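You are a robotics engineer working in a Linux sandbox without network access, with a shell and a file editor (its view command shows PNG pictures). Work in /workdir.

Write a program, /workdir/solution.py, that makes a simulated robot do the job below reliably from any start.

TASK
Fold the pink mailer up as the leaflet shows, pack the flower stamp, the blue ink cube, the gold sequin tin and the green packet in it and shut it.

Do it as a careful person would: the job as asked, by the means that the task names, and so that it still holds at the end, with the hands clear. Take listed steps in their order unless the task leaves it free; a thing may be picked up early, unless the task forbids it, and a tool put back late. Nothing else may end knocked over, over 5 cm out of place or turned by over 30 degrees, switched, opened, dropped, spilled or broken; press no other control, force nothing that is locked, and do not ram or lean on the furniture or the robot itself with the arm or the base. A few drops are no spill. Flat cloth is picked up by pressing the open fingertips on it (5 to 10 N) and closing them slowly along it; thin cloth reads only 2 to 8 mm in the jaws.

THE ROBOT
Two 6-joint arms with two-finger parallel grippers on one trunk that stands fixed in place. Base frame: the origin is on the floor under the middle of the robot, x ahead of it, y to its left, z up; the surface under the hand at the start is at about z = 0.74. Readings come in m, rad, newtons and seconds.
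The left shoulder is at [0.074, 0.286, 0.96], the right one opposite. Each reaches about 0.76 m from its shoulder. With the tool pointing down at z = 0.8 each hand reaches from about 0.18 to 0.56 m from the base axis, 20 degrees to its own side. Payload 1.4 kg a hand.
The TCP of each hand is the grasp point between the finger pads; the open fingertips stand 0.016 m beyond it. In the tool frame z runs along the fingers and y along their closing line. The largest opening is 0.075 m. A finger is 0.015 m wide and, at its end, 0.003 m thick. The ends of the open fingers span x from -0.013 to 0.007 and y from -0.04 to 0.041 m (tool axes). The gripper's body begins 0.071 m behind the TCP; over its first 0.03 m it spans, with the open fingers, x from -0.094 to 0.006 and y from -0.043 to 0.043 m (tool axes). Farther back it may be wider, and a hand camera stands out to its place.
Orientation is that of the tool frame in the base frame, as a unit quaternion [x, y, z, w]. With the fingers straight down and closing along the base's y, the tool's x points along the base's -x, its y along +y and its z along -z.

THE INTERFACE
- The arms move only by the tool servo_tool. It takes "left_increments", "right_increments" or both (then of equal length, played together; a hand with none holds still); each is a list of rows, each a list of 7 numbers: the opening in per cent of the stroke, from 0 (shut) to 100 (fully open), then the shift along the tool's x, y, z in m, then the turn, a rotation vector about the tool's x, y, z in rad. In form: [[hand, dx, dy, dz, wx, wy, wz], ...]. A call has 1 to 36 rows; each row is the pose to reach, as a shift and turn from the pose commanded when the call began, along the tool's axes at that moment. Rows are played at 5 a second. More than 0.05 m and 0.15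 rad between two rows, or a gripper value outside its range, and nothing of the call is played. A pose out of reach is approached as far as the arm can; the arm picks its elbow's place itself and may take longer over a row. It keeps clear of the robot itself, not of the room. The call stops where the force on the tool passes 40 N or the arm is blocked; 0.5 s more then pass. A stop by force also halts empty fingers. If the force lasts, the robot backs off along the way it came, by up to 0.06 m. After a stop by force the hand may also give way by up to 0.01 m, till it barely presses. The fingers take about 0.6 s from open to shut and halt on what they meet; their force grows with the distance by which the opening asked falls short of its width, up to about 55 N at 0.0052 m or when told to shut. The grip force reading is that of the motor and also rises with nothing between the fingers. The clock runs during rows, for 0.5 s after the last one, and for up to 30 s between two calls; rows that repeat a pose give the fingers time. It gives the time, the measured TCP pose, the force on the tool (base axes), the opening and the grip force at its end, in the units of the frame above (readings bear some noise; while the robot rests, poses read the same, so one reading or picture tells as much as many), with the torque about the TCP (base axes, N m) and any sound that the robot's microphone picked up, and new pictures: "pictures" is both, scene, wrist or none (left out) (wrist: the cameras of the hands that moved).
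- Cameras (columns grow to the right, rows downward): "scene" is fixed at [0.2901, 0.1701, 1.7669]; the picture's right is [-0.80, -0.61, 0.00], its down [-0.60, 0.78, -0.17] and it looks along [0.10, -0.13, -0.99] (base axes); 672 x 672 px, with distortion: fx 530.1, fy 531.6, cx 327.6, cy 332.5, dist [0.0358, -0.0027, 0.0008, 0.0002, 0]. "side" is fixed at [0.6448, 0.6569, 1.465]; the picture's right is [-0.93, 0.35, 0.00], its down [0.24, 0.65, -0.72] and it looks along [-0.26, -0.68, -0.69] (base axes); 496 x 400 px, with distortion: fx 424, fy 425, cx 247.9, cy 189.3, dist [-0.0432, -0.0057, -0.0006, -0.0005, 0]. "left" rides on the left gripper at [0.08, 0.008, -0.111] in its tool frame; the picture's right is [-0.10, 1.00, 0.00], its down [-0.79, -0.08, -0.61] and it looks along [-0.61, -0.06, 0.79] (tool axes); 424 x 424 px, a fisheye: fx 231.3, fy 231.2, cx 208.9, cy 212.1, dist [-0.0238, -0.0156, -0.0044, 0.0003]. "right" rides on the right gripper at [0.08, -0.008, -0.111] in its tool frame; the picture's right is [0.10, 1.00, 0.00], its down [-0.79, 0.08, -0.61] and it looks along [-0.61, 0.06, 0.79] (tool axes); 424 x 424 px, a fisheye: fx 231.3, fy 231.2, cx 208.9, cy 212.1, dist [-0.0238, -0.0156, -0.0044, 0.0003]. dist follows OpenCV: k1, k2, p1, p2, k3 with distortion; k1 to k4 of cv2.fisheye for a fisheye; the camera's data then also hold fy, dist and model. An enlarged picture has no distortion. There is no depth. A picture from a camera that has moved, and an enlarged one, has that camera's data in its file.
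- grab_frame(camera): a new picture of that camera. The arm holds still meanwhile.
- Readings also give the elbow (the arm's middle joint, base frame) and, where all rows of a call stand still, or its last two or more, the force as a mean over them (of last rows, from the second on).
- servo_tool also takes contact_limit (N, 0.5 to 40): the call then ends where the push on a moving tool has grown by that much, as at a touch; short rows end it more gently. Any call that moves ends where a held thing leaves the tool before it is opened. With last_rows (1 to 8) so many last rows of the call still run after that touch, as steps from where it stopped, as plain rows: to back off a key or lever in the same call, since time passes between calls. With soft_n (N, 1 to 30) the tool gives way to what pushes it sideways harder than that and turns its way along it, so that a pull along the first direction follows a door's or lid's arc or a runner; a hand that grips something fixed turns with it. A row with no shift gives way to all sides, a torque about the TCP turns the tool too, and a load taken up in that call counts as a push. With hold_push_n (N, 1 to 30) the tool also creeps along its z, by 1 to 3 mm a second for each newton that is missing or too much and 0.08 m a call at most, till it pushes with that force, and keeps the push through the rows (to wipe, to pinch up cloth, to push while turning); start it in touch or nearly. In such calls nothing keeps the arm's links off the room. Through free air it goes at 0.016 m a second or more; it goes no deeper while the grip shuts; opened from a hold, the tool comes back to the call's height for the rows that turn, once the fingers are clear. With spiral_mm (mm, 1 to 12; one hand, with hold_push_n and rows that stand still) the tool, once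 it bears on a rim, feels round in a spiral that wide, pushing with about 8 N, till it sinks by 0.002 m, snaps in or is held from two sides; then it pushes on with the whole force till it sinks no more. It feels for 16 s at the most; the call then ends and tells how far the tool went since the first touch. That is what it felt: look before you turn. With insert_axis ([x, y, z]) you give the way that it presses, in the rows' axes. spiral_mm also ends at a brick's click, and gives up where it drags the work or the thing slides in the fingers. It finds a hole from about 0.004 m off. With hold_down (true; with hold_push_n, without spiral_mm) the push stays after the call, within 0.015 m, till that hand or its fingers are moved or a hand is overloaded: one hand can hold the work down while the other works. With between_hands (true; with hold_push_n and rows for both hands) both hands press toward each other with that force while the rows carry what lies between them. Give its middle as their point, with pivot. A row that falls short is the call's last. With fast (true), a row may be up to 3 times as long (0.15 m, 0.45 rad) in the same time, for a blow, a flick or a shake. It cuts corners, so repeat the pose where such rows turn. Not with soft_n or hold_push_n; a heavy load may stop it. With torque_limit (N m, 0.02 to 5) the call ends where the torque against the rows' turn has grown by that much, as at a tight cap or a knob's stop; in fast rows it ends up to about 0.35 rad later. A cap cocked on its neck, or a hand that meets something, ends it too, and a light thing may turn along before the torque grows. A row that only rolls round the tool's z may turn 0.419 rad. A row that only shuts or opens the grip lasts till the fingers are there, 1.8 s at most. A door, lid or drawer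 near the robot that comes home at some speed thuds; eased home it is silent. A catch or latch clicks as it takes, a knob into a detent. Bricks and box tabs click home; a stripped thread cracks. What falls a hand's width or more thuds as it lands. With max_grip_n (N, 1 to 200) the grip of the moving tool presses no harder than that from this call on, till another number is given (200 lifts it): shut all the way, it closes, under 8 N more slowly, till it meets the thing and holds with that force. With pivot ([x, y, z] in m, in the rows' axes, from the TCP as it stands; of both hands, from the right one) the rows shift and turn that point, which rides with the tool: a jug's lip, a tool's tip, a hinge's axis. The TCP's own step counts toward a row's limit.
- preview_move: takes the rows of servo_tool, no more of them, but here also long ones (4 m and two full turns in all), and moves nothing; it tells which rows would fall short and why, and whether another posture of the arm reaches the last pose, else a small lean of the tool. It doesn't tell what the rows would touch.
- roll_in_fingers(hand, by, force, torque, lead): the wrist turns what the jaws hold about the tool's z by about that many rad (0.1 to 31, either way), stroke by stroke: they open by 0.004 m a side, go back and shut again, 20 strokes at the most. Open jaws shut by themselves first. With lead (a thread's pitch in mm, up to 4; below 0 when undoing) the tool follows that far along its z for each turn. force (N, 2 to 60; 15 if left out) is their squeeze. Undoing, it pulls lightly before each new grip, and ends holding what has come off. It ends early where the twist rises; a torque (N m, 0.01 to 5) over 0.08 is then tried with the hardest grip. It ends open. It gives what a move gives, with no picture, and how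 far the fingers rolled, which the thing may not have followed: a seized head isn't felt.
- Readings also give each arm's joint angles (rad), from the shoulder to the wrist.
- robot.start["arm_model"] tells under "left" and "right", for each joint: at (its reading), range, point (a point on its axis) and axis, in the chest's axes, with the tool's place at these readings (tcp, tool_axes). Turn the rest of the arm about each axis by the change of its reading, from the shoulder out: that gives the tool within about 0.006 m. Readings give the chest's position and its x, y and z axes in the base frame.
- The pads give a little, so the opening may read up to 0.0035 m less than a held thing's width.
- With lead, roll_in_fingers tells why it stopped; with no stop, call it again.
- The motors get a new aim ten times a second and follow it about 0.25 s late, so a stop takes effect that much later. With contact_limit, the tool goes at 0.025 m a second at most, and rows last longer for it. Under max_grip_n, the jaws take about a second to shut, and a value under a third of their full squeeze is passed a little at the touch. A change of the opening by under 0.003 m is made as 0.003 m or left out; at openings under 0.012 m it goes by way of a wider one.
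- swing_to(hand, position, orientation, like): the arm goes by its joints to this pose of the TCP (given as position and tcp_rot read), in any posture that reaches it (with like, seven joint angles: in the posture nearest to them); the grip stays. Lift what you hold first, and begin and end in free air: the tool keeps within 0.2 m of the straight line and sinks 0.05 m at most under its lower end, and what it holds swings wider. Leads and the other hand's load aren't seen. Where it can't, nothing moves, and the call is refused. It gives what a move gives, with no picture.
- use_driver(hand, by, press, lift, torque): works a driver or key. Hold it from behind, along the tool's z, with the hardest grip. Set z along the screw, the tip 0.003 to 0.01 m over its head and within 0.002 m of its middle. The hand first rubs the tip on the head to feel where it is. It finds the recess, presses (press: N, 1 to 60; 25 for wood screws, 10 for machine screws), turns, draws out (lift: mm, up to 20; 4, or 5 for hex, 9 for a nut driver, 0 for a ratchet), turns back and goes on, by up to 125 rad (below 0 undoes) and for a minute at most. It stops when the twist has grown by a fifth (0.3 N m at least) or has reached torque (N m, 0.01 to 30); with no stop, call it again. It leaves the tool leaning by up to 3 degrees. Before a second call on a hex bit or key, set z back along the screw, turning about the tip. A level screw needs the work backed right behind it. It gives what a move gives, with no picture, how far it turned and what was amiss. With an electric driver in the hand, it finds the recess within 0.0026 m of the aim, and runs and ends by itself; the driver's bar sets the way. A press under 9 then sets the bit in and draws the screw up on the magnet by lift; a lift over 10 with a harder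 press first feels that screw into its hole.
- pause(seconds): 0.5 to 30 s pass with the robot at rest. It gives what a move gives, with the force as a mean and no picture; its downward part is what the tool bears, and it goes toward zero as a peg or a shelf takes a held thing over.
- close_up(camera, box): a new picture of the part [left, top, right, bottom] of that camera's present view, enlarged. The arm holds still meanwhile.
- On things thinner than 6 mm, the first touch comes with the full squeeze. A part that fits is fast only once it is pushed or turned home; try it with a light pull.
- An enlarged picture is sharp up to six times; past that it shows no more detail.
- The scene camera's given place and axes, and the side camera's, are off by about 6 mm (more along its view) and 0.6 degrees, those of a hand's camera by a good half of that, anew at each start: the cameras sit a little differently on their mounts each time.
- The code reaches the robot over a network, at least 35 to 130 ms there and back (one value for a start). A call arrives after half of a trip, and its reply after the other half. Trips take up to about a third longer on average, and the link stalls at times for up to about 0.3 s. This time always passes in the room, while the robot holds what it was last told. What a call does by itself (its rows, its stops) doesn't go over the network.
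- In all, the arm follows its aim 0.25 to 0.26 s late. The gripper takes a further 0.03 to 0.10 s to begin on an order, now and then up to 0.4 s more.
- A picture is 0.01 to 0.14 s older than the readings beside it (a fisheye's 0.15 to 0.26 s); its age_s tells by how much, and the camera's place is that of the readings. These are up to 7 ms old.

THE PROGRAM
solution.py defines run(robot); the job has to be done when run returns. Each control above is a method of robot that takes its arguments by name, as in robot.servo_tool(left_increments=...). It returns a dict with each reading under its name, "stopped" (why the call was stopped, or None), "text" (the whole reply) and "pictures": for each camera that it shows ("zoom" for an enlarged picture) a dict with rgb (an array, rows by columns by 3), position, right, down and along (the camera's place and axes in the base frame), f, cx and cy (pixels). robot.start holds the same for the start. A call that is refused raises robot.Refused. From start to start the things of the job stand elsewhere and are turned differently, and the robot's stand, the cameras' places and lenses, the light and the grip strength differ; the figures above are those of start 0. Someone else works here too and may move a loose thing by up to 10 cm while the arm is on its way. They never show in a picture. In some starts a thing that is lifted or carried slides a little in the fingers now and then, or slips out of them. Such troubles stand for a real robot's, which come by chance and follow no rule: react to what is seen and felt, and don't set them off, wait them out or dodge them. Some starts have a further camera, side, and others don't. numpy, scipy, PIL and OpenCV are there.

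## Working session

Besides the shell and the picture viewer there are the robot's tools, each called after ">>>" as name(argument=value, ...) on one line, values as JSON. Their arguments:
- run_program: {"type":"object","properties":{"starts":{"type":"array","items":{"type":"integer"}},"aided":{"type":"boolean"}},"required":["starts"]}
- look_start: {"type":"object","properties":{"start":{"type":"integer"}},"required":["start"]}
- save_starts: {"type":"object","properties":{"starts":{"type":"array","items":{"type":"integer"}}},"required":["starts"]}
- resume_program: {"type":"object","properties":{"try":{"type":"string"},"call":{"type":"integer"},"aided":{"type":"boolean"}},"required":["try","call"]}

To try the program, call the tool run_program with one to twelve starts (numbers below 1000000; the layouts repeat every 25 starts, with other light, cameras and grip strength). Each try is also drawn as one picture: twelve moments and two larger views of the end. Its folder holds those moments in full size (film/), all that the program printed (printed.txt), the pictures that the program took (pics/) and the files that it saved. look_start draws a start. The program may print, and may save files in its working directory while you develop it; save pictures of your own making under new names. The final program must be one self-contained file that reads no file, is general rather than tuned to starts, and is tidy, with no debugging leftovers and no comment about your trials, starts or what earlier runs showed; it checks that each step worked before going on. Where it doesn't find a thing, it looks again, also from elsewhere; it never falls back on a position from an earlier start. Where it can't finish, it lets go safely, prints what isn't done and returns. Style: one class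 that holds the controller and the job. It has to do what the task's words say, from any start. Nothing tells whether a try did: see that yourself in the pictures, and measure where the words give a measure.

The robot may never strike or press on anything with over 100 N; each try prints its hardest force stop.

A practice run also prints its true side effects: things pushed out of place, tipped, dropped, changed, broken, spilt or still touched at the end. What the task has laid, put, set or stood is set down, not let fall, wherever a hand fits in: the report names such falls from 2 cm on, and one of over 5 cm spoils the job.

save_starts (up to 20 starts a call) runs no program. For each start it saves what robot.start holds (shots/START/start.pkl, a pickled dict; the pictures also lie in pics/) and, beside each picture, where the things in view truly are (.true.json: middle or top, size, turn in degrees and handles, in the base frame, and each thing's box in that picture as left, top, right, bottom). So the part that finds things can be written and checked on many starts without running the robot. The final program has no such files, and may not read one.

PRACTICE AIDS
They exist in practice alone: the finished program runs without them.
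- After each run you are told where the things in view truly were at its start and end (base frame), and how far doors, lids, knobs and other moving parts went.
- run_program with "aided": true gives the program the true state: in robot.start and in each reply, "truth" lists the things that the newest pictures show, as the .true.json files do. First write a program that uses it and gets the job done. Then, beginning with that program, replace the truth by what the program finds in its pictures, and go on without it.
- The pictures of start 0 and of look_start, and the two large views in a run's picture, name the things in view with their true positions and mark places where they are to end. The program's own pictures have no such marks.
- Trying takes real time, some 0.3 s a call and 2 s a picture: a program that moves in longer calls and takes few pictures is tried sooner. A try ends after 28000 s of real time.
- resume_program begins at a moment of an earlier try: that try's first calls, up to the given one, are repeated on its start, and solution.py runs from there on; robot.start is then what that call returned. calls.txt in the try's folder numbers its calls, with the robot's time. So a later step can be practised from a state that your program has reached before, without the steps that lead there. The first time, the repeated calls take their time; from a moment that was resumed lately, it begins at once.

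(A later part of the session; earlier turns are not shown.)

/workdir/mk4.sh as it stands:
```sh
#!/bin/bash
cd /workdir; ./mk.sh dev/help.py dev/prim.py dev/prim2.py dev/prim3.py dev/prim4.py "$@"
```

```bash
cd /workdir; cut -c1-135 runs/071_start12/printed.txt | sed -n 1,125p | grep -v "^   look" | sed 's/ err=/ e=/; s/rot=[0-9.]* //; s/ t=[0-9.]*//' | tr -s ' ' | head -110
```

```text
#76 r tip=[ 0.2 -211.4 90.5] e=[ 0.2 0.7 -2.5] F=[-0.2 -0.5 -0.3] gap=75.0
#77 l tip=[-61.8 148.7 136.6] e=[-1.8 -1.3 -3.4] F=[ 1.2 -0. 1.1] gap=30.2
#77 r tip=[ 10.8 -101.9 107.9] e=[ 0.8 -1.9 -2.1] F=[-0.4 -0.3 0. ] gap=7.3
 posture right 0
#78 r tip=[ 17. -41.9 10.9] e=[ 1. 0.1 -0.1] F=[-0.9 0.2 0.7] gap=7.3
#79 r tip=[ 15.1 -42.9 0.5] e=[-0.9 -0.8 -2.5] F=[-0.3 -3.2 16.8] gap=7.3
#80 r tip=[ 13.3 -44.2 -1.3] e=[-2.7 -2.2 -4.3] F=[ 0. -2.3 21.5] gap=7.3
#81 l tip=[-130. 46.2 19.3] e=[-1.8 -1.8 -2.7] F=[0. 0.3 1.1] gap=30.2
#82 l tip=[-115.4 46.9 20. ] e=[-3.1 -1.2 -2. ] F=[-1.2 -1.1 0.2] gap=30.2
#83 l tip=[-20.2 48.3 36.8] e=[-0.4 0.3 -2.1] F=[-3.5 2.3 7.5] gap=30.2
 ang: front=139.6 back=88.6 lid=-19.4* fearL=-9.1 fearR=-9.1 | [0.408, 0.117, 0.741] 5.0 0
#84 l tip=[-18.7 41.9 34.3] e=[-1.7 -6.2 -0.9] F=[-5.7 0.1 8.2] gap=30.2
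 ang: front=142.7 back=88.6 lid=-19.4 fearL=-16.9 fearR=-16.9 | [0.408, 0.117, 0.741] 5.0 0
#85 l tip=[-17.2 41.6 31.2] e=[-2.2 -6.4 -0.8] F=[-4. 1.2 11.1] gap=30.2
 ang: front=146.2 back=88.6 lid=-19.4 fearL=-25.7 fearR=-25.7 | [0.408, 0.117, 0.741] 5.0 0
#86 l tip=[-15.7 41.6 28.8] e=[-2.5 -6.5 0.1] F=[-3.8 2.7 13.7] gap=30.2
 ang: front=149.3 back=88.6 lid=-19.4 fearL=-36.3 fearR=-36.3 | [0.408, 0.117, 0.741] 5.0 0
#87 l tip=[-14. 41.1 25. ] e=[-2.3 -6.9 -0.2] F=[-4.5 2. 10.5] gap=30.2
 ang: front=153.9 back=88.6 lid=-19.4 fearL=-54.0 fearR=-54.0 | [0.408, 0.117, 0.741] 5.0 0
#88 l tip=[-12.3 41.3 21.7] e=[-1.9 -6.7 -0. ] F=[-1.7 1.2 8.1] gap=30.0
 ang: front=158.0 back=88.6 lid=-19.4* fearL=-67.6 fearR=-67.6 | [0.408, 0.117, 0.741] 5.0 0
#90 l tip=[-113.8 47.9 71.8] e=[-0.2 -0.1 -2. ] F=[ 0.9 -0.2 -0.7] gap=30.2
 ang: front=88.0 back=88.6 lid=-19.4 fearL=-38.4 fearR=-38.4 | [0.408, 0.117, 0.741] 5.0 0
#91 r tip=[ 15.4 -41.2 91.1] e=[-0.6 0.8 -1.9] F=[ 2.4 0.4 -0.2] gap=7.3
#92 l tip=[-59.8 188.7 124.1] e=[ 0.2 -1.3 -5.9] F=[-0.3 0.6 -0.1] gap=30.2
#92 r tip=[ -41.1 -120.4 106.8] e=[-1.1 -0.4 -3.2] F=[-0.1 0.5 0.4] gap=7.3
 ang: front=88.0 back=88.9* lid=-19.4* fearL=-38.4 fearR=-38.4 | [0.408, 0.118, 0.741] 5.0 0
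#93 r tip=[-65. -54.7 30.5] e=[-2.4 0.3 -1.5] F=[-1.7 -1.3 0.6] gap=40.0
#94 r tip=[-64. -54.9 28.9] e=[-1.4 0.1 -3.1] F=[-0.2 -0.6 0.2] gap=2.5
#95 r tip=[-64.8 -56.3 27.4] e=[-2.2 -1.3 -4.6] F=[2.4 1. 5.2] gap=2.5
 ang: front=88.1 back=88.1 lid=-19.4* fearL=-38.4 bearL=-32.0* fearR=-38.4 bearR=-32.0 | [0.407, 0.118, 0.742] 5.0 0
#96 l tip=[-112.1 120.6 27.3] e=[-1.6 -2.5 -2.9] F=[ 0.4 -0.6 -0.1] gap=0.0
#97 l tip=[-21.8 97.6 31. ] e=[-3.3 -1.2 -2. ] F=[-1.5 1.6 0.2] gap=0.0
 ang: front=88.0 back=87.7* lid=-19.4* fearL=98.8 bearL=-32.0 fearR=-38.4 bearR=-32.0* | [0.409, 0.117, 0.741] 4.0 0
#98 l tip=[-39.4 60.2 28.1] e=[-4.8 -0.4 -4.4] F=[ 1.3 0.1 -0.3] gap=0.0
 ang: front=87.9 back=87.8 lid=-19.4* fearL=159.7 bearL=-32.0 fearR=-38.4 bearR=-32.0* | [0.409, 0.117, 0.742] 4.0 0
#100 l tip=[-22.6 138. 103.5] e=[ 0. -0.6 -4.4] F=[-0.4 -0.8 -1.2] gap=0.0
 ang: front=87.9 back=87.7* lid=-19.4* fearL=93.5 bearL=-32.0 fearR=-38.4 bearR=-32.0* | [0.409, 0.117, 0.741] 4.0 0
#101 l tip=[111. 121.6 26.2] e=[-1. -0. -3.9] F=[ 3.1 0.9 -1.1] gap=0.0
#102 l tip=[20.7 98.5 31.1] e=[ 1.9 -2.3 -2.1] F=[-1.1 1.1 -1.1] gap=0.0
 ang: front=88.2 back=91.9 lid=-19.4* fearL=93.5 bearL=89.3 fearR=-38.4 bearR=-32.0* | [0.407, 0.117, 0.741] 5.0 0
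#103 l tip=[43.3 59.6 36.9] e=[ 2.2 -1.1 -0.5] F=[ 0.4 0.2 -0.8] gap=0.0
 ang: front=88.2 back=79.8 lid=-20.3 fearL=93.5 bearL=151.3 fearR=-38.4 bearR=-32.0* | [0.408, 0.117, 0.742] 5.0 0
#105 l tip=[ 22.9 138.8 105. ] e=[-0.5 -1.7 -3. ] F=[ 0. -0.6 -0.8] gap=0.0
 ang: front=88.2 back=80.1* lid=-20.3* fearL=86.8 bearL=88.4 fearR=-38.3 bearR=-32.0* | [0.407, 0.117, 0.742] 5.0 0
#106 l tip=[-61.4 54.9 31. ] e=[ 1.2 -0.1 -1. ] F=[-1.2 0.3 0.5] gap=40.9
#107 l tip=[-60.2 55.8 30.4] e=[ 1.3 0.8 -1.6] F=[-1.8 -0.9 -0.6] gap=2.5
#108 l tip=[-61.2 55.9 29.7] e=[ 0.3 0.9 -2.3] F=[-0.3 0. 10.1] gap=2.5
 ang: front=88.9 back=80.0 lid=-20.3* fearL=86.8 bearL=88.4 fearR=-38.3 bearR=-32.0* | [0.408, 0.117, 0.742] 4.0 0
#109 r tip=[ -38.5 -151. 128.6] e=[ 1.5 -1. -1.4] F=[-0.2 0.7 -1.1] gap=33.3
 ang: front=89.6 back=80.0 lid=-20.3* fearL=86.8 bearL=88.4 fearR=-38.3 bearR=-32.0* | [0.408, 0.117, 0.742] 5.0 0
#110 r tip=[-111.7 -121.5 27.9] e=[-1.3 1.6 -2.4] F=[ 0.2 -0.3 0.3] gap=0.0
#111 r tip=[-20.5 -96.2 32.2] e=[-2. 2.6 -0.9] F=[-1.6 -1.9 0.4] gap=0.0
 ang: front=89.6 back=80.1* lid=-20.3* fearL=86.8 bearL=88.4 fearR=98.0 bearR=-30.7 | [0.41, 0.119, 0.741] 6.0 0
#112 r tip=[-38.8 -59.2 28.7] e=[-4.1 1.4 -3.8] F=[1.8 0.2 0.5] gap=0.0
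 ang: front=89.5 back=80.0 lid=-20.3* fearL=86.8 bearL=88.4 fearR=159.0 bearR=-30.7 | [0.41, 0.119, 0.742] 6.0 0
#114 r tip=[ -25.3 -139.5 104.5] e=[-2.7 -0.9 -3.4] F=[0.7 0.8 0.5] gap=0.0
 ang: front=89.6 back=80.1* lid=-20.3* fearL=86.8 bearL=88.4 fearR=93.2 bearR=-30.7* | [0.41, 0.118, 0.741] 6.0 0
#115 r tip=[ 116.2 -123. 23.2] e=[ 0.7 -1.4 -1.8] F=[ 0.9 -0.6 0.6] gap=0.0
#116 r tip=[ 23.9 -100.8 36.8] e=[ 0.6 0. -1.8] F=[ 1.3 -0.4 -1.1] gap=0.0
 ang: front=89.8 back=84.2* lid=-20.3* fearL=86.8 bearL=88.3 fearR=93.2 bearR=83.8 | [0.409, 0.118, 0.742] 6.0 0
#117 r tip=[ 48.8 -58.6 41.1] e=[2.7 2.1 1.3] F=[-2. -1.5 0.7] gap=0.0
 ang: front=89.8 back=67.6 lid=-20.3* fearL=86.8 bearL=88.3 fearR=93.2 bearR=145.9 | [0.409, 0.118, 0.741] 6.0 0
#119 r tip=[ 29.1 -140.1 110.5] e=[ 1.2 0.4 -2.3] F=[-0.1 0.6 -1.2] gap=0.0
 ang: front=89.8 back=68.7* lid=-20.3* fearL=86.8 bearL=88.3 fearR=93.2 bearR=85.1 | [0.409, 0.118, 0.742] 6.0 0
#120 r tip=[ 100.5 -176.9 33.1] e=[ 1.2 1.1 -2.1] F=[-3. 0. 1.2] gap=0.0
#121 r tip=[102.4 -77.8 34.2] e=[ 3. 0.2 -1. ] F=[-1.6 -2.7 1.6] gap=0.0
 ang: front=89.7 back=69.7 lid=-21.4 fearL=86.8 bearL=88.3 fearR=93.2* bearR=85.1 | [0.41, 0.119, 0.741] 6.0 0
#122 r tip=[ 61.6 -78.5 35.5] e=[ 1. -0.5 -4.1] F=[ 3.8 -2.3 0.9] gap=0.0
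 ang: front=90.1 back=92.2 lid=-21.4* fearL=86.8 bearL=88.3 fearR=93.2 bearR=85.1 | [0.408, 0.118, 0.742] 5.0 0
#123 r tip=[ 84.4 -178. 37.4] e=[ 1.2 0. -3.6] F=[-0.9 0.5 -1.2] gap=0.0
 ang: front=89.8 back=84.8* lid=-21.4* fearL=86.8 bearL=88.3 fearR=93.2* bearR=85.1 | [0.409, 0.119, 0.742] 6.0 0
#124 r tip=[ -7.4 -254. 8.9] e=[ 0.6 1. -3.1] F=[-0.7 0.1 0. ] gap=0.0
#125 l tip=[-60.5 57.5 34. ] e=[ 1. -1.7 -3. ] F=[-0.9 0.5 1.2] gap=2.5
 ang: front=89.9 back=84.6 fearR=93.2 bearR=85.1* bearL=88.3 outerR=0.0 topR=-0.2 innerR=0.2 | [0.409, 0.119, 0.751] 6.0 5
#126 r tip=[ -7.6 -213.6 5.9] e=[ 0.5 0.3 -3.1] F=[-1.1 0.1 0.8] gap=0.0
#127 l tip=[-62.2 53.6 30.2] e=[-0.7 -1.4 -1.8] F=[-1.4 4.1 2.2] gap=2.5
 ang: front=89.9 back=84.8* fearR=93.2 bearR=85.1 bearL=88.3 outerR=7.4 topR=4.0 innerR=3.5 | [0.409, 0.12, 0.742] 6.0 0
#128 l tip=[-62.9 54.2 29.4] e=[-1.4 -0.8 -2.6] F=[-0.8 4.1 10.2] gap=2.5
#129 r tip=[ -7. -175.6 84.1] e=[ 1. -1.8 -4. ] F=[ 1.2 -1.5 0.3] gap=0.0
 ang: front=90.0 back=84.8* fearR=93.2 bearR=85.1 bearL=88.3 outerR=40.9 topR=8.7 innerR=7.9 | [0.409, 0.119, 0.742] 6.0 0
#130 r tip=[ -7.5 -103.6 112. ] e=[ 0.5 -1.4 -3.5] F=[-0.4 -1.9 -0.5] gap=0.0
 ang: front=90.1 back=84.3* fearR=93.2 bearR=88.4 bearL=88.3 outerR=82.9 topR=7.0 innerR=6.2 | [0.409, 0.119, 0.742] 6.0 0
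#131 r tip=[ -5.7 -80.8 96.4] e=[2.3 3.4 2. ] F=[-1. -1.3 2.9] gap=40.6
 ang: front=90.0 back=84.3* fearR=93.2 bearR=91.1 bearL=88.3 outerR=90.5 topR=30.6 innerR=13.7 | [0.409, 0.119, 0.741] 7.0 0
#132 r tip=[ -4.9 -76.3 67.4] e=[3.1 5.9 3.4] F=[-0.1 0.4 2.1] gap=70.0
 ang: front=90.0 back=84.3* fearR=93.2 bearR=89.9 bearL=88.3 outerR=90.3 topR=67.7 innerR=12.3 | [0.409, 0.119, 0.741] 7.0 0
#133 r tip=[ -5. -75.4 50.2] e=[3. 4.3 0.8] F=[-1.7 -1.1 1.9] gap=64.4
 ang: front=90.0 back=84.3 fearR=93.2 bearR=89.3 bearL=88.3 outerR=88.3 topR=90.5 innerR=11.9 | [0.409, 0.119, 0.741] 7.0 0
#134 r tip=[ -4.2 -74.9 37.4] e=[3.8 4.3 2.4] F=[-2. -0.8 3.3] gap=46.5
 ang: front=90.0 back=85.9 fearR=93.2 bearR=89.5 bearL=88.3 outerR=89.6 topR=98.3 innerR=26.9 | [0.409, 0.119, 0.741] 7.0 0
#135 r tip=[ -4. -80.7 28.1] e=[4. 3.6 1.5] F=[-0.5 -0.7 2. ] gap=33.0
 ang: front=90.0 back=86.0 fearR=93.0 bearR=89.5 bearL=88.3 outerR=89.6 topR=98.3 innerR=49.9 | [0.409, 0.119, 0.741] 7.0 0
#136 r tip=[ -4.2 -85.5 25.5] e=[3.8 3.7 3. ] F=[-0.2 -1.4 6.7] gap=22.4
 ang: front=89.9 back=86.0 fearR=91.8 bearR=89.6 bearL=88.3 outerR=90.0 topR=93.5 innerR=68.0 | [0.409, 0.12, 0.741] 7.0 0
STOPPED stopped in row 4 (right hand): the held thing left the tool; the commanded pose is now the
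#138 r tip=[ -4.6 -89.3 26.8] e=[3.4 5.5 2.8] F=[1.1 0.5 3.1] gap=14.3
 ang: front=89.8 back=86.0 fearR=90.9 bearR=89.5 bearL=88.3 outerR=89.6 topR=73.0 innerR=99.4 | [0.408, 0.12, 0.742] 7.0 0
10.4
STOPPED stopped in row 4 (right hand): the held thing left the tool; the commanded pose is now the
#140 r tip=[ -6.3 -92.5 25.4] e=[1.7 2.3 1.5] F=[ 0.8 2.1 -0. ] gap=11.5
 ang: front=89.8 back=85.9 fearR=89.6 bearR=89.6 bearL=88.3 outerR=89.9 topR=69.4 innerR=108.9 | [0.408, 0.12, 0.741] 6.0 0
0.2
#141 r tip=[ -7.1 -92. 25.1] e=[1. 2.8 1.2] F=[1.7 0.8 1.4] gap=9.8
 ang: front=89.8 back=85.9 fearR=89.6 bearR=89.6 bearL=88.3 outerR=89.9 topR=69.3 innerR=109.5 | [0.408, 0.12, 0.741] 6.0 0
9.2
#142 r tip=[ -9.3 -94.6 97. ] e=[-1.3 0.2 -3. ] F=[-0.9 0.5 -0.1] gap=29.7
 ang: front=89.8 back=86.0* fearR=89.6 bearR=89.6 bearL=88.3 outerR=89.9 topR=69.3 innerR=109.5 | [0.408, 0.12, 0.741] 6.0 0
```

```bash
cd /workdir; ls; wc -l dev/*.py | tail -80; cat mk5.sh; cat dev/lib.py dev/model.py dev/kin.py
```

```text
dev
last.sh
mk.sh
mk4.sh
mk5.sh
mo.py
pics
runs
shots
solution.py
start0
v
    24 dev/dry.py
    14 dev/e1.py
    17 dev/e10.py
    15 dev/e11.py
    18 dev/e12.py
    16 dev/e13.py
    13 dev/e14.py
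    15 dev/e15.py
    12 dev/e16.py
    10 dev/e17.py
    15 dev/e18.py
    25 dev/e19.py
    16 dev/e2.py
    23 dev/e20.py
    22 dev/e21.py
     7 dev/e22.py
     5 dev/e23.py
    15 dev/e24.py
    23 dev/e25.py
    16 dev/e26.py
    24 dev/e27.py
    11 dev/e28.py
     8 dev/e29.py
    16 dev/e3.py
    14 dev/e30.py
    12 dev/e31.py
    27 dev/e32.py
    35 dev/e33.py
     3 dev/e34.py
     4 dev/e35.py
     9 dev/e36.py
    10 dev/e37.py
    17 dev/e38.py
    11 dev/e39.py
    17 dev/e4.py
     9 dev/e40.py
    12 dev/e41.py
    16 dev/e42.py
    13 dev/e43.py
    10 dev/e44.py
    11 dev/e45.py
    12 dev/e46.py
    14 dev/e47.py
    19 dev/e48.py
    14 dev/e49.py
    17 dev/e5.py
    15 dev/e50.py
    18 dev/e51.py
     7 dev/e52.py
    10 dev/e53.py
     4 dev/e54.py
    12 dev/e55.py
    12 dev/e56.py
     7 dev/e57.py
     8 dev/e58.py
     5 dev/e59.py
     5 dev/e6.py
     4 dev/e60.py
    16 dev/e7.py
    10 dev/e8.py
    16 dev/e9.py
   189 dev/est.py
    42 dev/geo.py
    46 dev/help.py
    30 dev/kin.py
    14 dev/lay.py
    95 dev/lib.py
    84 dev/model.py
   302 dev/prim.py
    87 dev/prim2.py
    85 dev/prim3.py
    86 dev/prim4.py
   102 dev/prim5.py
    15 dev/probe.py
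    12 dev/util.py
    11 dev/wall.py
  2035 total
#!/bin/bash
cd /workdir; ./mk4.sh dev/prim5.py "$@"
import numpy as np, cv2, pickle, os, json, time
from scipy.spatial.transform import Rotation as Rot, Slerp
np.set_printoptions(precision=4, suppress=True, linewidth=170)
DOWN=np.diag([-1.,1.,-1.])
def Rx(a): return Rot.from_euler('x',a,degrees=True).as_matrix()
def Ry(a): return Rot.from_euler('y',a,degrees=True).as_matrix()
def Rz(a): return Rot.from_euler('z',a,degrees=True).as_matrix()
def A(*a): return np.array(a,float)
def project(pic,P):
    P=np.asarray(P,float).reshape(-1,3)-pic['position']
    x,y,z=P@np.asarray(pic['right']),P@np.asarray(pic['down']),P@np.asarray(pic['along'])
    fy=pic.get('fy',pic['f']); d=pic.get('dist')
    if pic.get('model')=='fisheye':
        r=np.hypot(x,y)+1e-12; t=np.minimum(np.arctan2(r,z),1.35); t2=t*t
        s=t*(1+t2*(d[0]+t2*(d[1]+t2*(d[2]+t2*d[3]))))/r; x,y=x*s,y*s
    else:
        z=np.maximum(z,.005); x,y=x/z,y/z
        if d is not None:
            r2=x*x+y*y; k=1+r2*(d[0]+r2*(d[1]+r2*d[4]))
            x,y=x*k+2*d[2]*x*y+d[3]*(r2+2*x*x), y*k+d[2]*(r2+2*y*y)+2*d[3]*x*y
    return np.c_[pic['f']*x+pic['cx'],fy*y+pic['cy']]
class Dev:
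    def __init__(s,robot,state=None):
        s.robot=robot; s.r=dict(robot.start); s.n=0; s.pics=dict(robot.start.get('pictures',{})); s.truth={}
        s.cmd={h:s.pose(h) for h in('left','right')}; s.grip={'left':100.,'right':100.}; s.mem={}
        s.note(robot.start)
        if state:
            with open(f'/workdir/runs/{state[0]}/states.pkl','rb') as f:
                while True:
                    try: t=pickle.load(f)
                    except EOFError: break
                    if t['n']==state[1]: st=t
            s.st=st
            s.cmd,s.grip,s.n,s.mem=st['cmd'],st['grip'],st['n'],st['mem']
            s.r={**st['r'],**s.r}; s.pics={**st['pics'],**s.pics}; s.truth={**st['truth'],**s.truth}
    def note(s,r):
        s.r.update({k:v for k,v in r.items() if k not in('pictures','truth')})
        for k,p in r.get('pictures',{}).items(): s.pics[k]=p
        for t in r.get('truth',[]) or []: s.truth[t['name']]=dict(t,n=s.n)
    def call(s,name,**kw):
        r=getattr(s.robot,name)(**kw); s.n+=1; s.note(r); s.last=r
        return r
    def save(s):
        with open('states.pkl','ab') as f: pickle.dump(dict(cmd=s.cmd,grip=s.grip,n=s.n,mem=s.mem,r=s.r,truth=s.truth,x=s.e.x,P=s.e.P,pics={k:{a:b for a,b in p.items() if a!='rgb'} for k,p in s.pics.items()}),f)
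    def pose(s,h): return np.array(s.r[h+'_position'],float),Rot.from_quat(s.r[h+'_tcp_rot']).as_matrix()
    def F(s,h): return np.array(s.r[h+'_contact_force'])
    def dense(s,h,way,step,turn):
        p,R=s.cmd[h]; g=s.grip[h]; out=[]
        for w in way:
            p1=p if w[0] is None else np.asarray(w[0],float); R1=R if len(w)<2 or w[1] is None else w[1]; g1=g if len(w)<3 or w[2] is None else w[2]
            rv=Rot.from_matrix(R.T@R1).as_rotvec()
            n=max(1,int(np.ceil(max(np.linalg.norm(p1-p)/step,np.linalg.norm(rv)/turn)-1e-6)))
            for i in range(1,n+1): out.append((p+(p1-p)*i/n,R@Rot.from_rotvec(rv*i/n).as_matrix(),g+(g1-g)*i/n))
            p,R,g=p1,R1,g1
        return out
    def move(s,left=None,right=None,step=.03,turn=.12,pictures=None,quiet=False,**kw):
        import re
        ways={h:s.dense(h,w,step,turn) for h,w in(('left',left),('right',right)) if w}
        n=max(len(w) for w in ways.values())
        for w in ways.values(): w+= [w[-1]]*(n-len(w))
        for i in range(0,n,36):
            args={}
            for h,w in ways.items():
                p0,R0=s.cmd[h]
                args[h+'_increments']=[[float(np.clip(g,0,100)),*map(float,R0.T@(p-p0)),*map(float,Rot.from_matrix(R0.T@R).as_rotvec())] for p,R,g in w[i:i+36]]
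            if pictures and i+36>=n: args['pictures']=pictures
            r=s.call('servo_tool',**args,**kw)
            if r['stopped']:
                print('STOPPED',r['stopped'][:90])
                k=i+int(re.search(r'row (\d+)',r['stopped']).group(1))-1
                rest={h:ways[h][k:] if h in ways else [(*s.cmd[h],s.grip[h])] for h in s.cmd}
                for h in s.cmd: s.cmd[h]=s.pose(h); s.grip[h]=rest[h][0][2]
                if 'left the tool' in r['stopped']: return s.move(**rest,step=step,turn=turn,pictures=pictures,quiet=quiet,**kw)
                break
            for h,w in ways.items():
                p,R,g=w[i:i+36][-1]; s.cmd[h]=(p,R); s.grip[h]=g
        if not quiet:
            for h in ways: s.show(h)
        return r
    def show(s,h):
        p,R=s.pose(h); pc,Rc=s.cmd[h]
        print(f'#{s.n} t={s.r["t"]} {h} p={p} err={np.round((p-pc)*1000,1)} rot={np.round(np.degrees(Rot.from_matrix(R@Rc.T).as_rotvec()),1)} F={s.F(h)} gap={s.r[h+"_finger_gap"]} gf={s.r[h+"_grasp_force"]} q={np.round(np.delete(s.r[h+"_joint angles"],2),2)}')
    def zoom(s,cam,P,half):
        pic=s.pics[cam]; uv=project(pic,P)[0]
        d=np.linalg.norm(np.asarray(P)-pic['position']); k=half*pic['f']/d
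        W,H={'scene':(672,672),'side':(496,400)}.get(cam,(424,424))
        u=np.clip(uv[0],k,W-k); v=np.clip(uv[1],k*H/W,H-k*H/W)
        r=s.call('close_up',camera=cam,box=[int(u-k),int(v-k*H/W),int(u+k),int(v+k*H/W)])
        return r['pictures']['zoom']
    def angles(s,only=None):
        t={n:s.truth.get('pink mailer '+k) for n,k in TRUE.items()}; m=s.truth['pink mailer']
        print('   ang:',' '.join(f"{n}={v['now']:.1f}{'' if v['n']==s.n else '*'}" for n,v in t.items() if v and (n in only.split() if only else abs(v['now'])>.4)),'|',m['centre'],m['yaw']+90,m['tilt'])
    def tang(s): return {n:s.truth['pink mailer '+k]['now'] for n,k in TRUE.items() if 'pink mailer '+k in s.truth}
    def box(s):
        m=s.truth['pink mailer']; return A(*m['centre'][:2],.74),Rz(m['yaw']+90)
def _mir(pts): return [(x,-y) for x,y in pts][::-1]
def _panels():
    ear=[(64.3,94.8),(122,94.8),(120,127),(106,152),(68,152),(64.3,148)]
    notch=[(-124.3+11*np.cos(a),11*np.sin(a)) for a in np.radians([90,60,30,0,-30,-60,-90])]
    corner=[(277.5+22*np.sin(a),60.2+22*np.cos(a)) for a in np.radians([90,67.5,45,22.5,0])]
    P={'base':(None,None,None,[(-61.5,-98.2),(61.5,-98.2),(61.5,98.2),(-61.5,98.2)]),
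       'front':('base',(-61.5,0),(0,1),[(-61.5,-94.8),(-61.5,94.8),(-124.3,94.8)]+notch+[(-124.3,-94.8)]),
       'back':('base',(61.5,0),(0,-1),[(61.5,94.8),(61.5,-94.8),(124.7,-94.8),(124.7,94.8)]),
       'lid':('back',(124.7,0),(0,-1),[(124.7,87.4),(124.7,-87.4),(243.8,-87.4),(243.8,87.4)]),
       'tuck':('lid',(243.8,0),(0,-1),[(243.8,82.2),(243.8,-82.2)]+_mir(corner)+corner)}
    side={'fear':('front',94.8,[(-122,94.8),(-64.3,94.8),(-64.3,148),(-68,152),(-106,152),(-120,127)]),
          'bear':('back',94.8,ear),
          'outer':('base',98.2,[(-61.5,98.2),(61.5,98.2),(62.8,105),(62.8,161.3),(-62.8,161.3),(-62.8,105)]),
          'top':('outer',161.3,[(-58.7,161.3),(58.7,161.3),(58.4,168.1),(-58.4,168.1)]),
          'inner':('top',168.1,[(-58.4,168.1),(58.4,168.1),(55.8,228.5),(44.5,228.5),(42.5,231.5),(22.5,231.5),(20.5,228.5),(-20.5,228.5),(-22.5,231.5),(-42.5,231.5),(-44.5,228.5),(-55.8,228.5)]),
          'wing':('lid',87.4,[(127,87.4),(236,87.4),(217.5,140.5),(177,140.5),(163,132.5),(151,124),(139,112.5),(132,104),(128,96)])}
    for s,t in((1,'L'),(-1,'R')):
        for n,(par,y,pts) in side.items():
            if s<0: pts=[(x,-y_) for x,y_ in [pts[1],pts[0]]+pts[:1:-1]]
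            P[n+t]=(par+t if par in side else par,(0,s*y),(s,0),pts)
    return {n:(par,h and A(*h,1.5)/1000,ax and A(*ax,0),np.c_[np.array(pts,float),np.full(len(pts),1.5)]/1000) for n,(par,h,ax,pts) in P.items()}
PANELS=_panels()
SLOTS=[np.array([(x-12.5,y-2.2,1.5),(x-12.5,y+2.2,1.5),(x+12.5,y+2.2,1.5),(x+12.5,y-2.2,1.5)])/1000 for x in(-32.5,32.5) for y in(-91.4,91.4)]
TRUE={'front':'front wall','back':'back wall','lid':'lid','tuck':'tuck flap'}
for t,w in(('L','left'),('R','right')):
    TRUE.update({'fear'+t:w+' front ear','bear'+t:w+' back ear','outer'+t:w+' outer wall','top'+t:w+' wall top','inner'+t:w+' inner wall','wing'+t:w+' lid wing'})
def frames(ang):
    T={}
    for n,(par,h,ax,pts) in PANELS.items():
        if par is None: T[n]=(np.eye(3),np.zeros(3)); continue
        R=cv2.Rodrigues(ax*np.radians(ang.get(n,0.)))[0]; Rp,tp=T[par]
        T[n]=(Rp@R,Rp@(h-R@h)+tp)
    return T
def chroma(rgb):
    f=cv2.GaussianBlur(rgb.astype(np.float32),(0,0),.7)
    return (f[...,0]+f[...,2]-2*f[...,1])/(f.sum(2)+40)
def flat_edges(step=.004):
    pts,nor=[],[]
    loops=[p[3] for p in PANELS.values()]+SLOTS
    for poly in loops:
        for a,b in zip(poly,np.roll(poly,-1,0)):
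            L=np.linalg.norm(b-a); k=int(L/step)
            for t in (np.arange(k)+.5)/max(k,1):
                pts.append(a+(b-a)*t); nor.append(np.cross((b-a)/L,A(0,0,1)))
    pts,nor=np.array(pts),np.array(nor)
    def inside(q): 
        f=lambda poly: cv2.pointPolygonTest((poly[:,:2]*1000).astype(np.float32),(float(q[0]*1000),float(q[1]*1000)),False)>=0
        return any(f(p[3]) for p in PANELS.values()) and not any(f(s) for s in SLOTS)
    keep=np.array([not inside(p+n*.0012) and not inside(p+n*.0036) for p,n in zip(pts,nor)])
    return pts[keep],nor[keep]
FE,FN=flat_edges()
def moved(pic,x):
    R=Rot.from_rotvec(x[3:6]).as_matrix()
    return dict(pic,position=pic['position']+x[:3],right=R@pic['right'],down=R@pic['down'],along=R@pic['along'])
def fit_cam(pic,c,B,verbose=False):
    """camera pose correction from the flat blank at c,B"""
    ch=chroma(pic['rgb']); H,W=ch.shape; x=np.zeros(6)
    lum=cv2.GaussianBlur(pic['rgb'].astype(np.float32).sum(2),(0,0),.7)
    P=FE@B.T+c; N=FN@B.T
    for it,rad in enumerate([30,30,20,20,12,12,6,6,3,3,3]):
        cam=moved(pic,x); view=P-cam['position']
        Q=P+np.sign((view*N).sum(1))[:,None]*A(0,0,.0015)
        uv=project(cam,Q); t=project(cam,Q+np.cross(A(0,0,1),N)*.001)-uv; n=np.c_[t[:,1],-t[:,0]]; n/=np.linalg.norm(n,axis=1)[:,None]
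        n*=np.sign(((project(cam,Q+N*.001)-uv)*n).sum(1))[:,None]
        s=np.arange(-rad-2,rad+2.01,.5); g=(uv[:,None]+s[None,:,None]*n[:,None]).astype(np.float32)
        v=cv2.remap(ch,g[...,0],g[...,1],cv2.INTER_LINEAR,borderValue=np.nan); l=cv2.remap(lum,g[...,0],g[...,1],cv2.INTER_LINEAR)
        d=np.nan_to_num(v[:,:-4]-v[:,4:]); s2=s[2:-2]; d[(l[:,4:]<.4*l[:,:-4])]=0
        j=np.clip((d*np.exp(-.5*(s2/rad/1.5)**2)).argmax(1),1,len(s2)-2); i=np.arange(len(j)); a,b,e=d[i,j-1],d[i,j],d[i,j+1]
        off=s2[j]+.5*np.clip(.5*(a-e)/np.minimum(a-2*b+e,-1e-9),-1,1); ok=(b>.05)&(view@cam['along']>.02)
        J=np.stack([((project(moved(pic,x+dx),Q)-uv)*n).sum(1)/1e-4 for dx in np.eye(6)*1e-4],1)
        dx=np.zeros(6); pr=np.diag(1/A(.02,.02,.02,.08,.08,.08)**2)
        for _ in range(5):
            sg=max(.4,rad/4); w=ok/(1+((off-J@dx)/sg)**2)/sg**2
            dx=np.linalg.solve(J.T@(J*w[:,None])+pr,J.T@(w*off)-pr@x)
        x+=dx
    res=(off-J@dx)[ok]
    return x,ok.sum(),np.median(abs(res))
def draw(pic,c,B,ang={},k=2):
    im=cv2.resize(pic['rgb'],None,fx=k,fy=k,interpolation=cv2.INTER_CUBIC); T=frames(ang)
    for n,poly in [(n,p[3]) for n,p in PANELS.items()]+[('base',s) for s in SLOTS]:
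        R,t=T[n]; q=np.concatenate([np.linspace(a,b,8) for a,b in zip(poly,np.roll(poly,-1,0))])
        uv=(project(pic,(q@R.T+t)@B.T+c)+.5)*k-.5
        cv2.polylines(im,[np.round(np.clip(uv,-5e3,5e3)*16).astype(np.int32)],True,(0,0,255),1,cv2.LINE_AA,4)
    return im
def rod(v): return cv2.Rodrigues(np.asarray(v,float))[0]
def rvec(R): return Rot.from_matrix(R).as_rotvec()
class Kin:
    def __init__(s,m,chest):
        k=[0,1,3,4,5,6]
        s.at=np.array(m['at'])[k]; s.lim=np.array(m['range'])[k]; s.pt=np.array(m['point'])[k]+chest; s.ax=np.array(m['axis'])[k]
        s.ax/=np.linalg.norm(s.ax,axis=1)[:,None]
        s.tcp=np.array(m['tcp'])+chest; s.R=Rot.from_matrix(np.array(m['tool_axes']).T).as_matrix()
    def fk(s,q,full=False):
        R=np.eye(3); t=np.zeros(3); P=[]; X=[]
        for p,a,d in zip(s.pt,s.ax,q-s.at):
            P.append(R@p+t); X.append(R@a); r=rod(a*d); t=t+R@(p-r@p); R=R@r
        if full: return R@s.tcp+t,R@s.R,np.array(P),np.array(X)
        return R@s.tcp+t,R@s.R
    def ik(s,p,R,q,margin=.03,shift=0,off=np.zeros(3)):
        """p is the place of the point off; the turn gives way first"""
        q=np.array(q,float); lo,hi=s.lim[:,0]+margin,s.lim[:,1]-margin; lo[2]=.36; lo=lo+shift; hi=hi+shift
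        for w in(.2,.015):
            for _ in range(25):
                p0,R0,P,X=s.fk(q,True); p0=p0+R0@off; e=np.r_[p-p0,w*cv2.Rodrigues(R@R0.T)[0].ravel()]
                if np.linalg.norm(e)<1e-4: return q,0.,0.
                J=np.c_[np.cross(X,p0-P),w*X].T; free=np.ones(6,bool)
                for k in range(3):
                    Jf=J*free; dq=np.linalg.solve(Jf.T@Jf+w*w*2.5e-4*np.eye(6),Jf.T@e); stuck=((q<=lo)&(dq<0))|((q>=hi)&(dq>0))
                    if not (stuck&free).any(): break
                    free&=~stuck
                q=np.clip(q+dq*min(1,.3/(abs(dq).max()+1e-12)),lo,hi)
                if abs(dq).max()<1e-3: break
        return q,np.linalg.norm(e[:3]),np.degrees(np.linalg.norm(e[3:])/w)
def qof(r,h): return np.delete(np.array(r[h+'_joint angles'],float),2)
```

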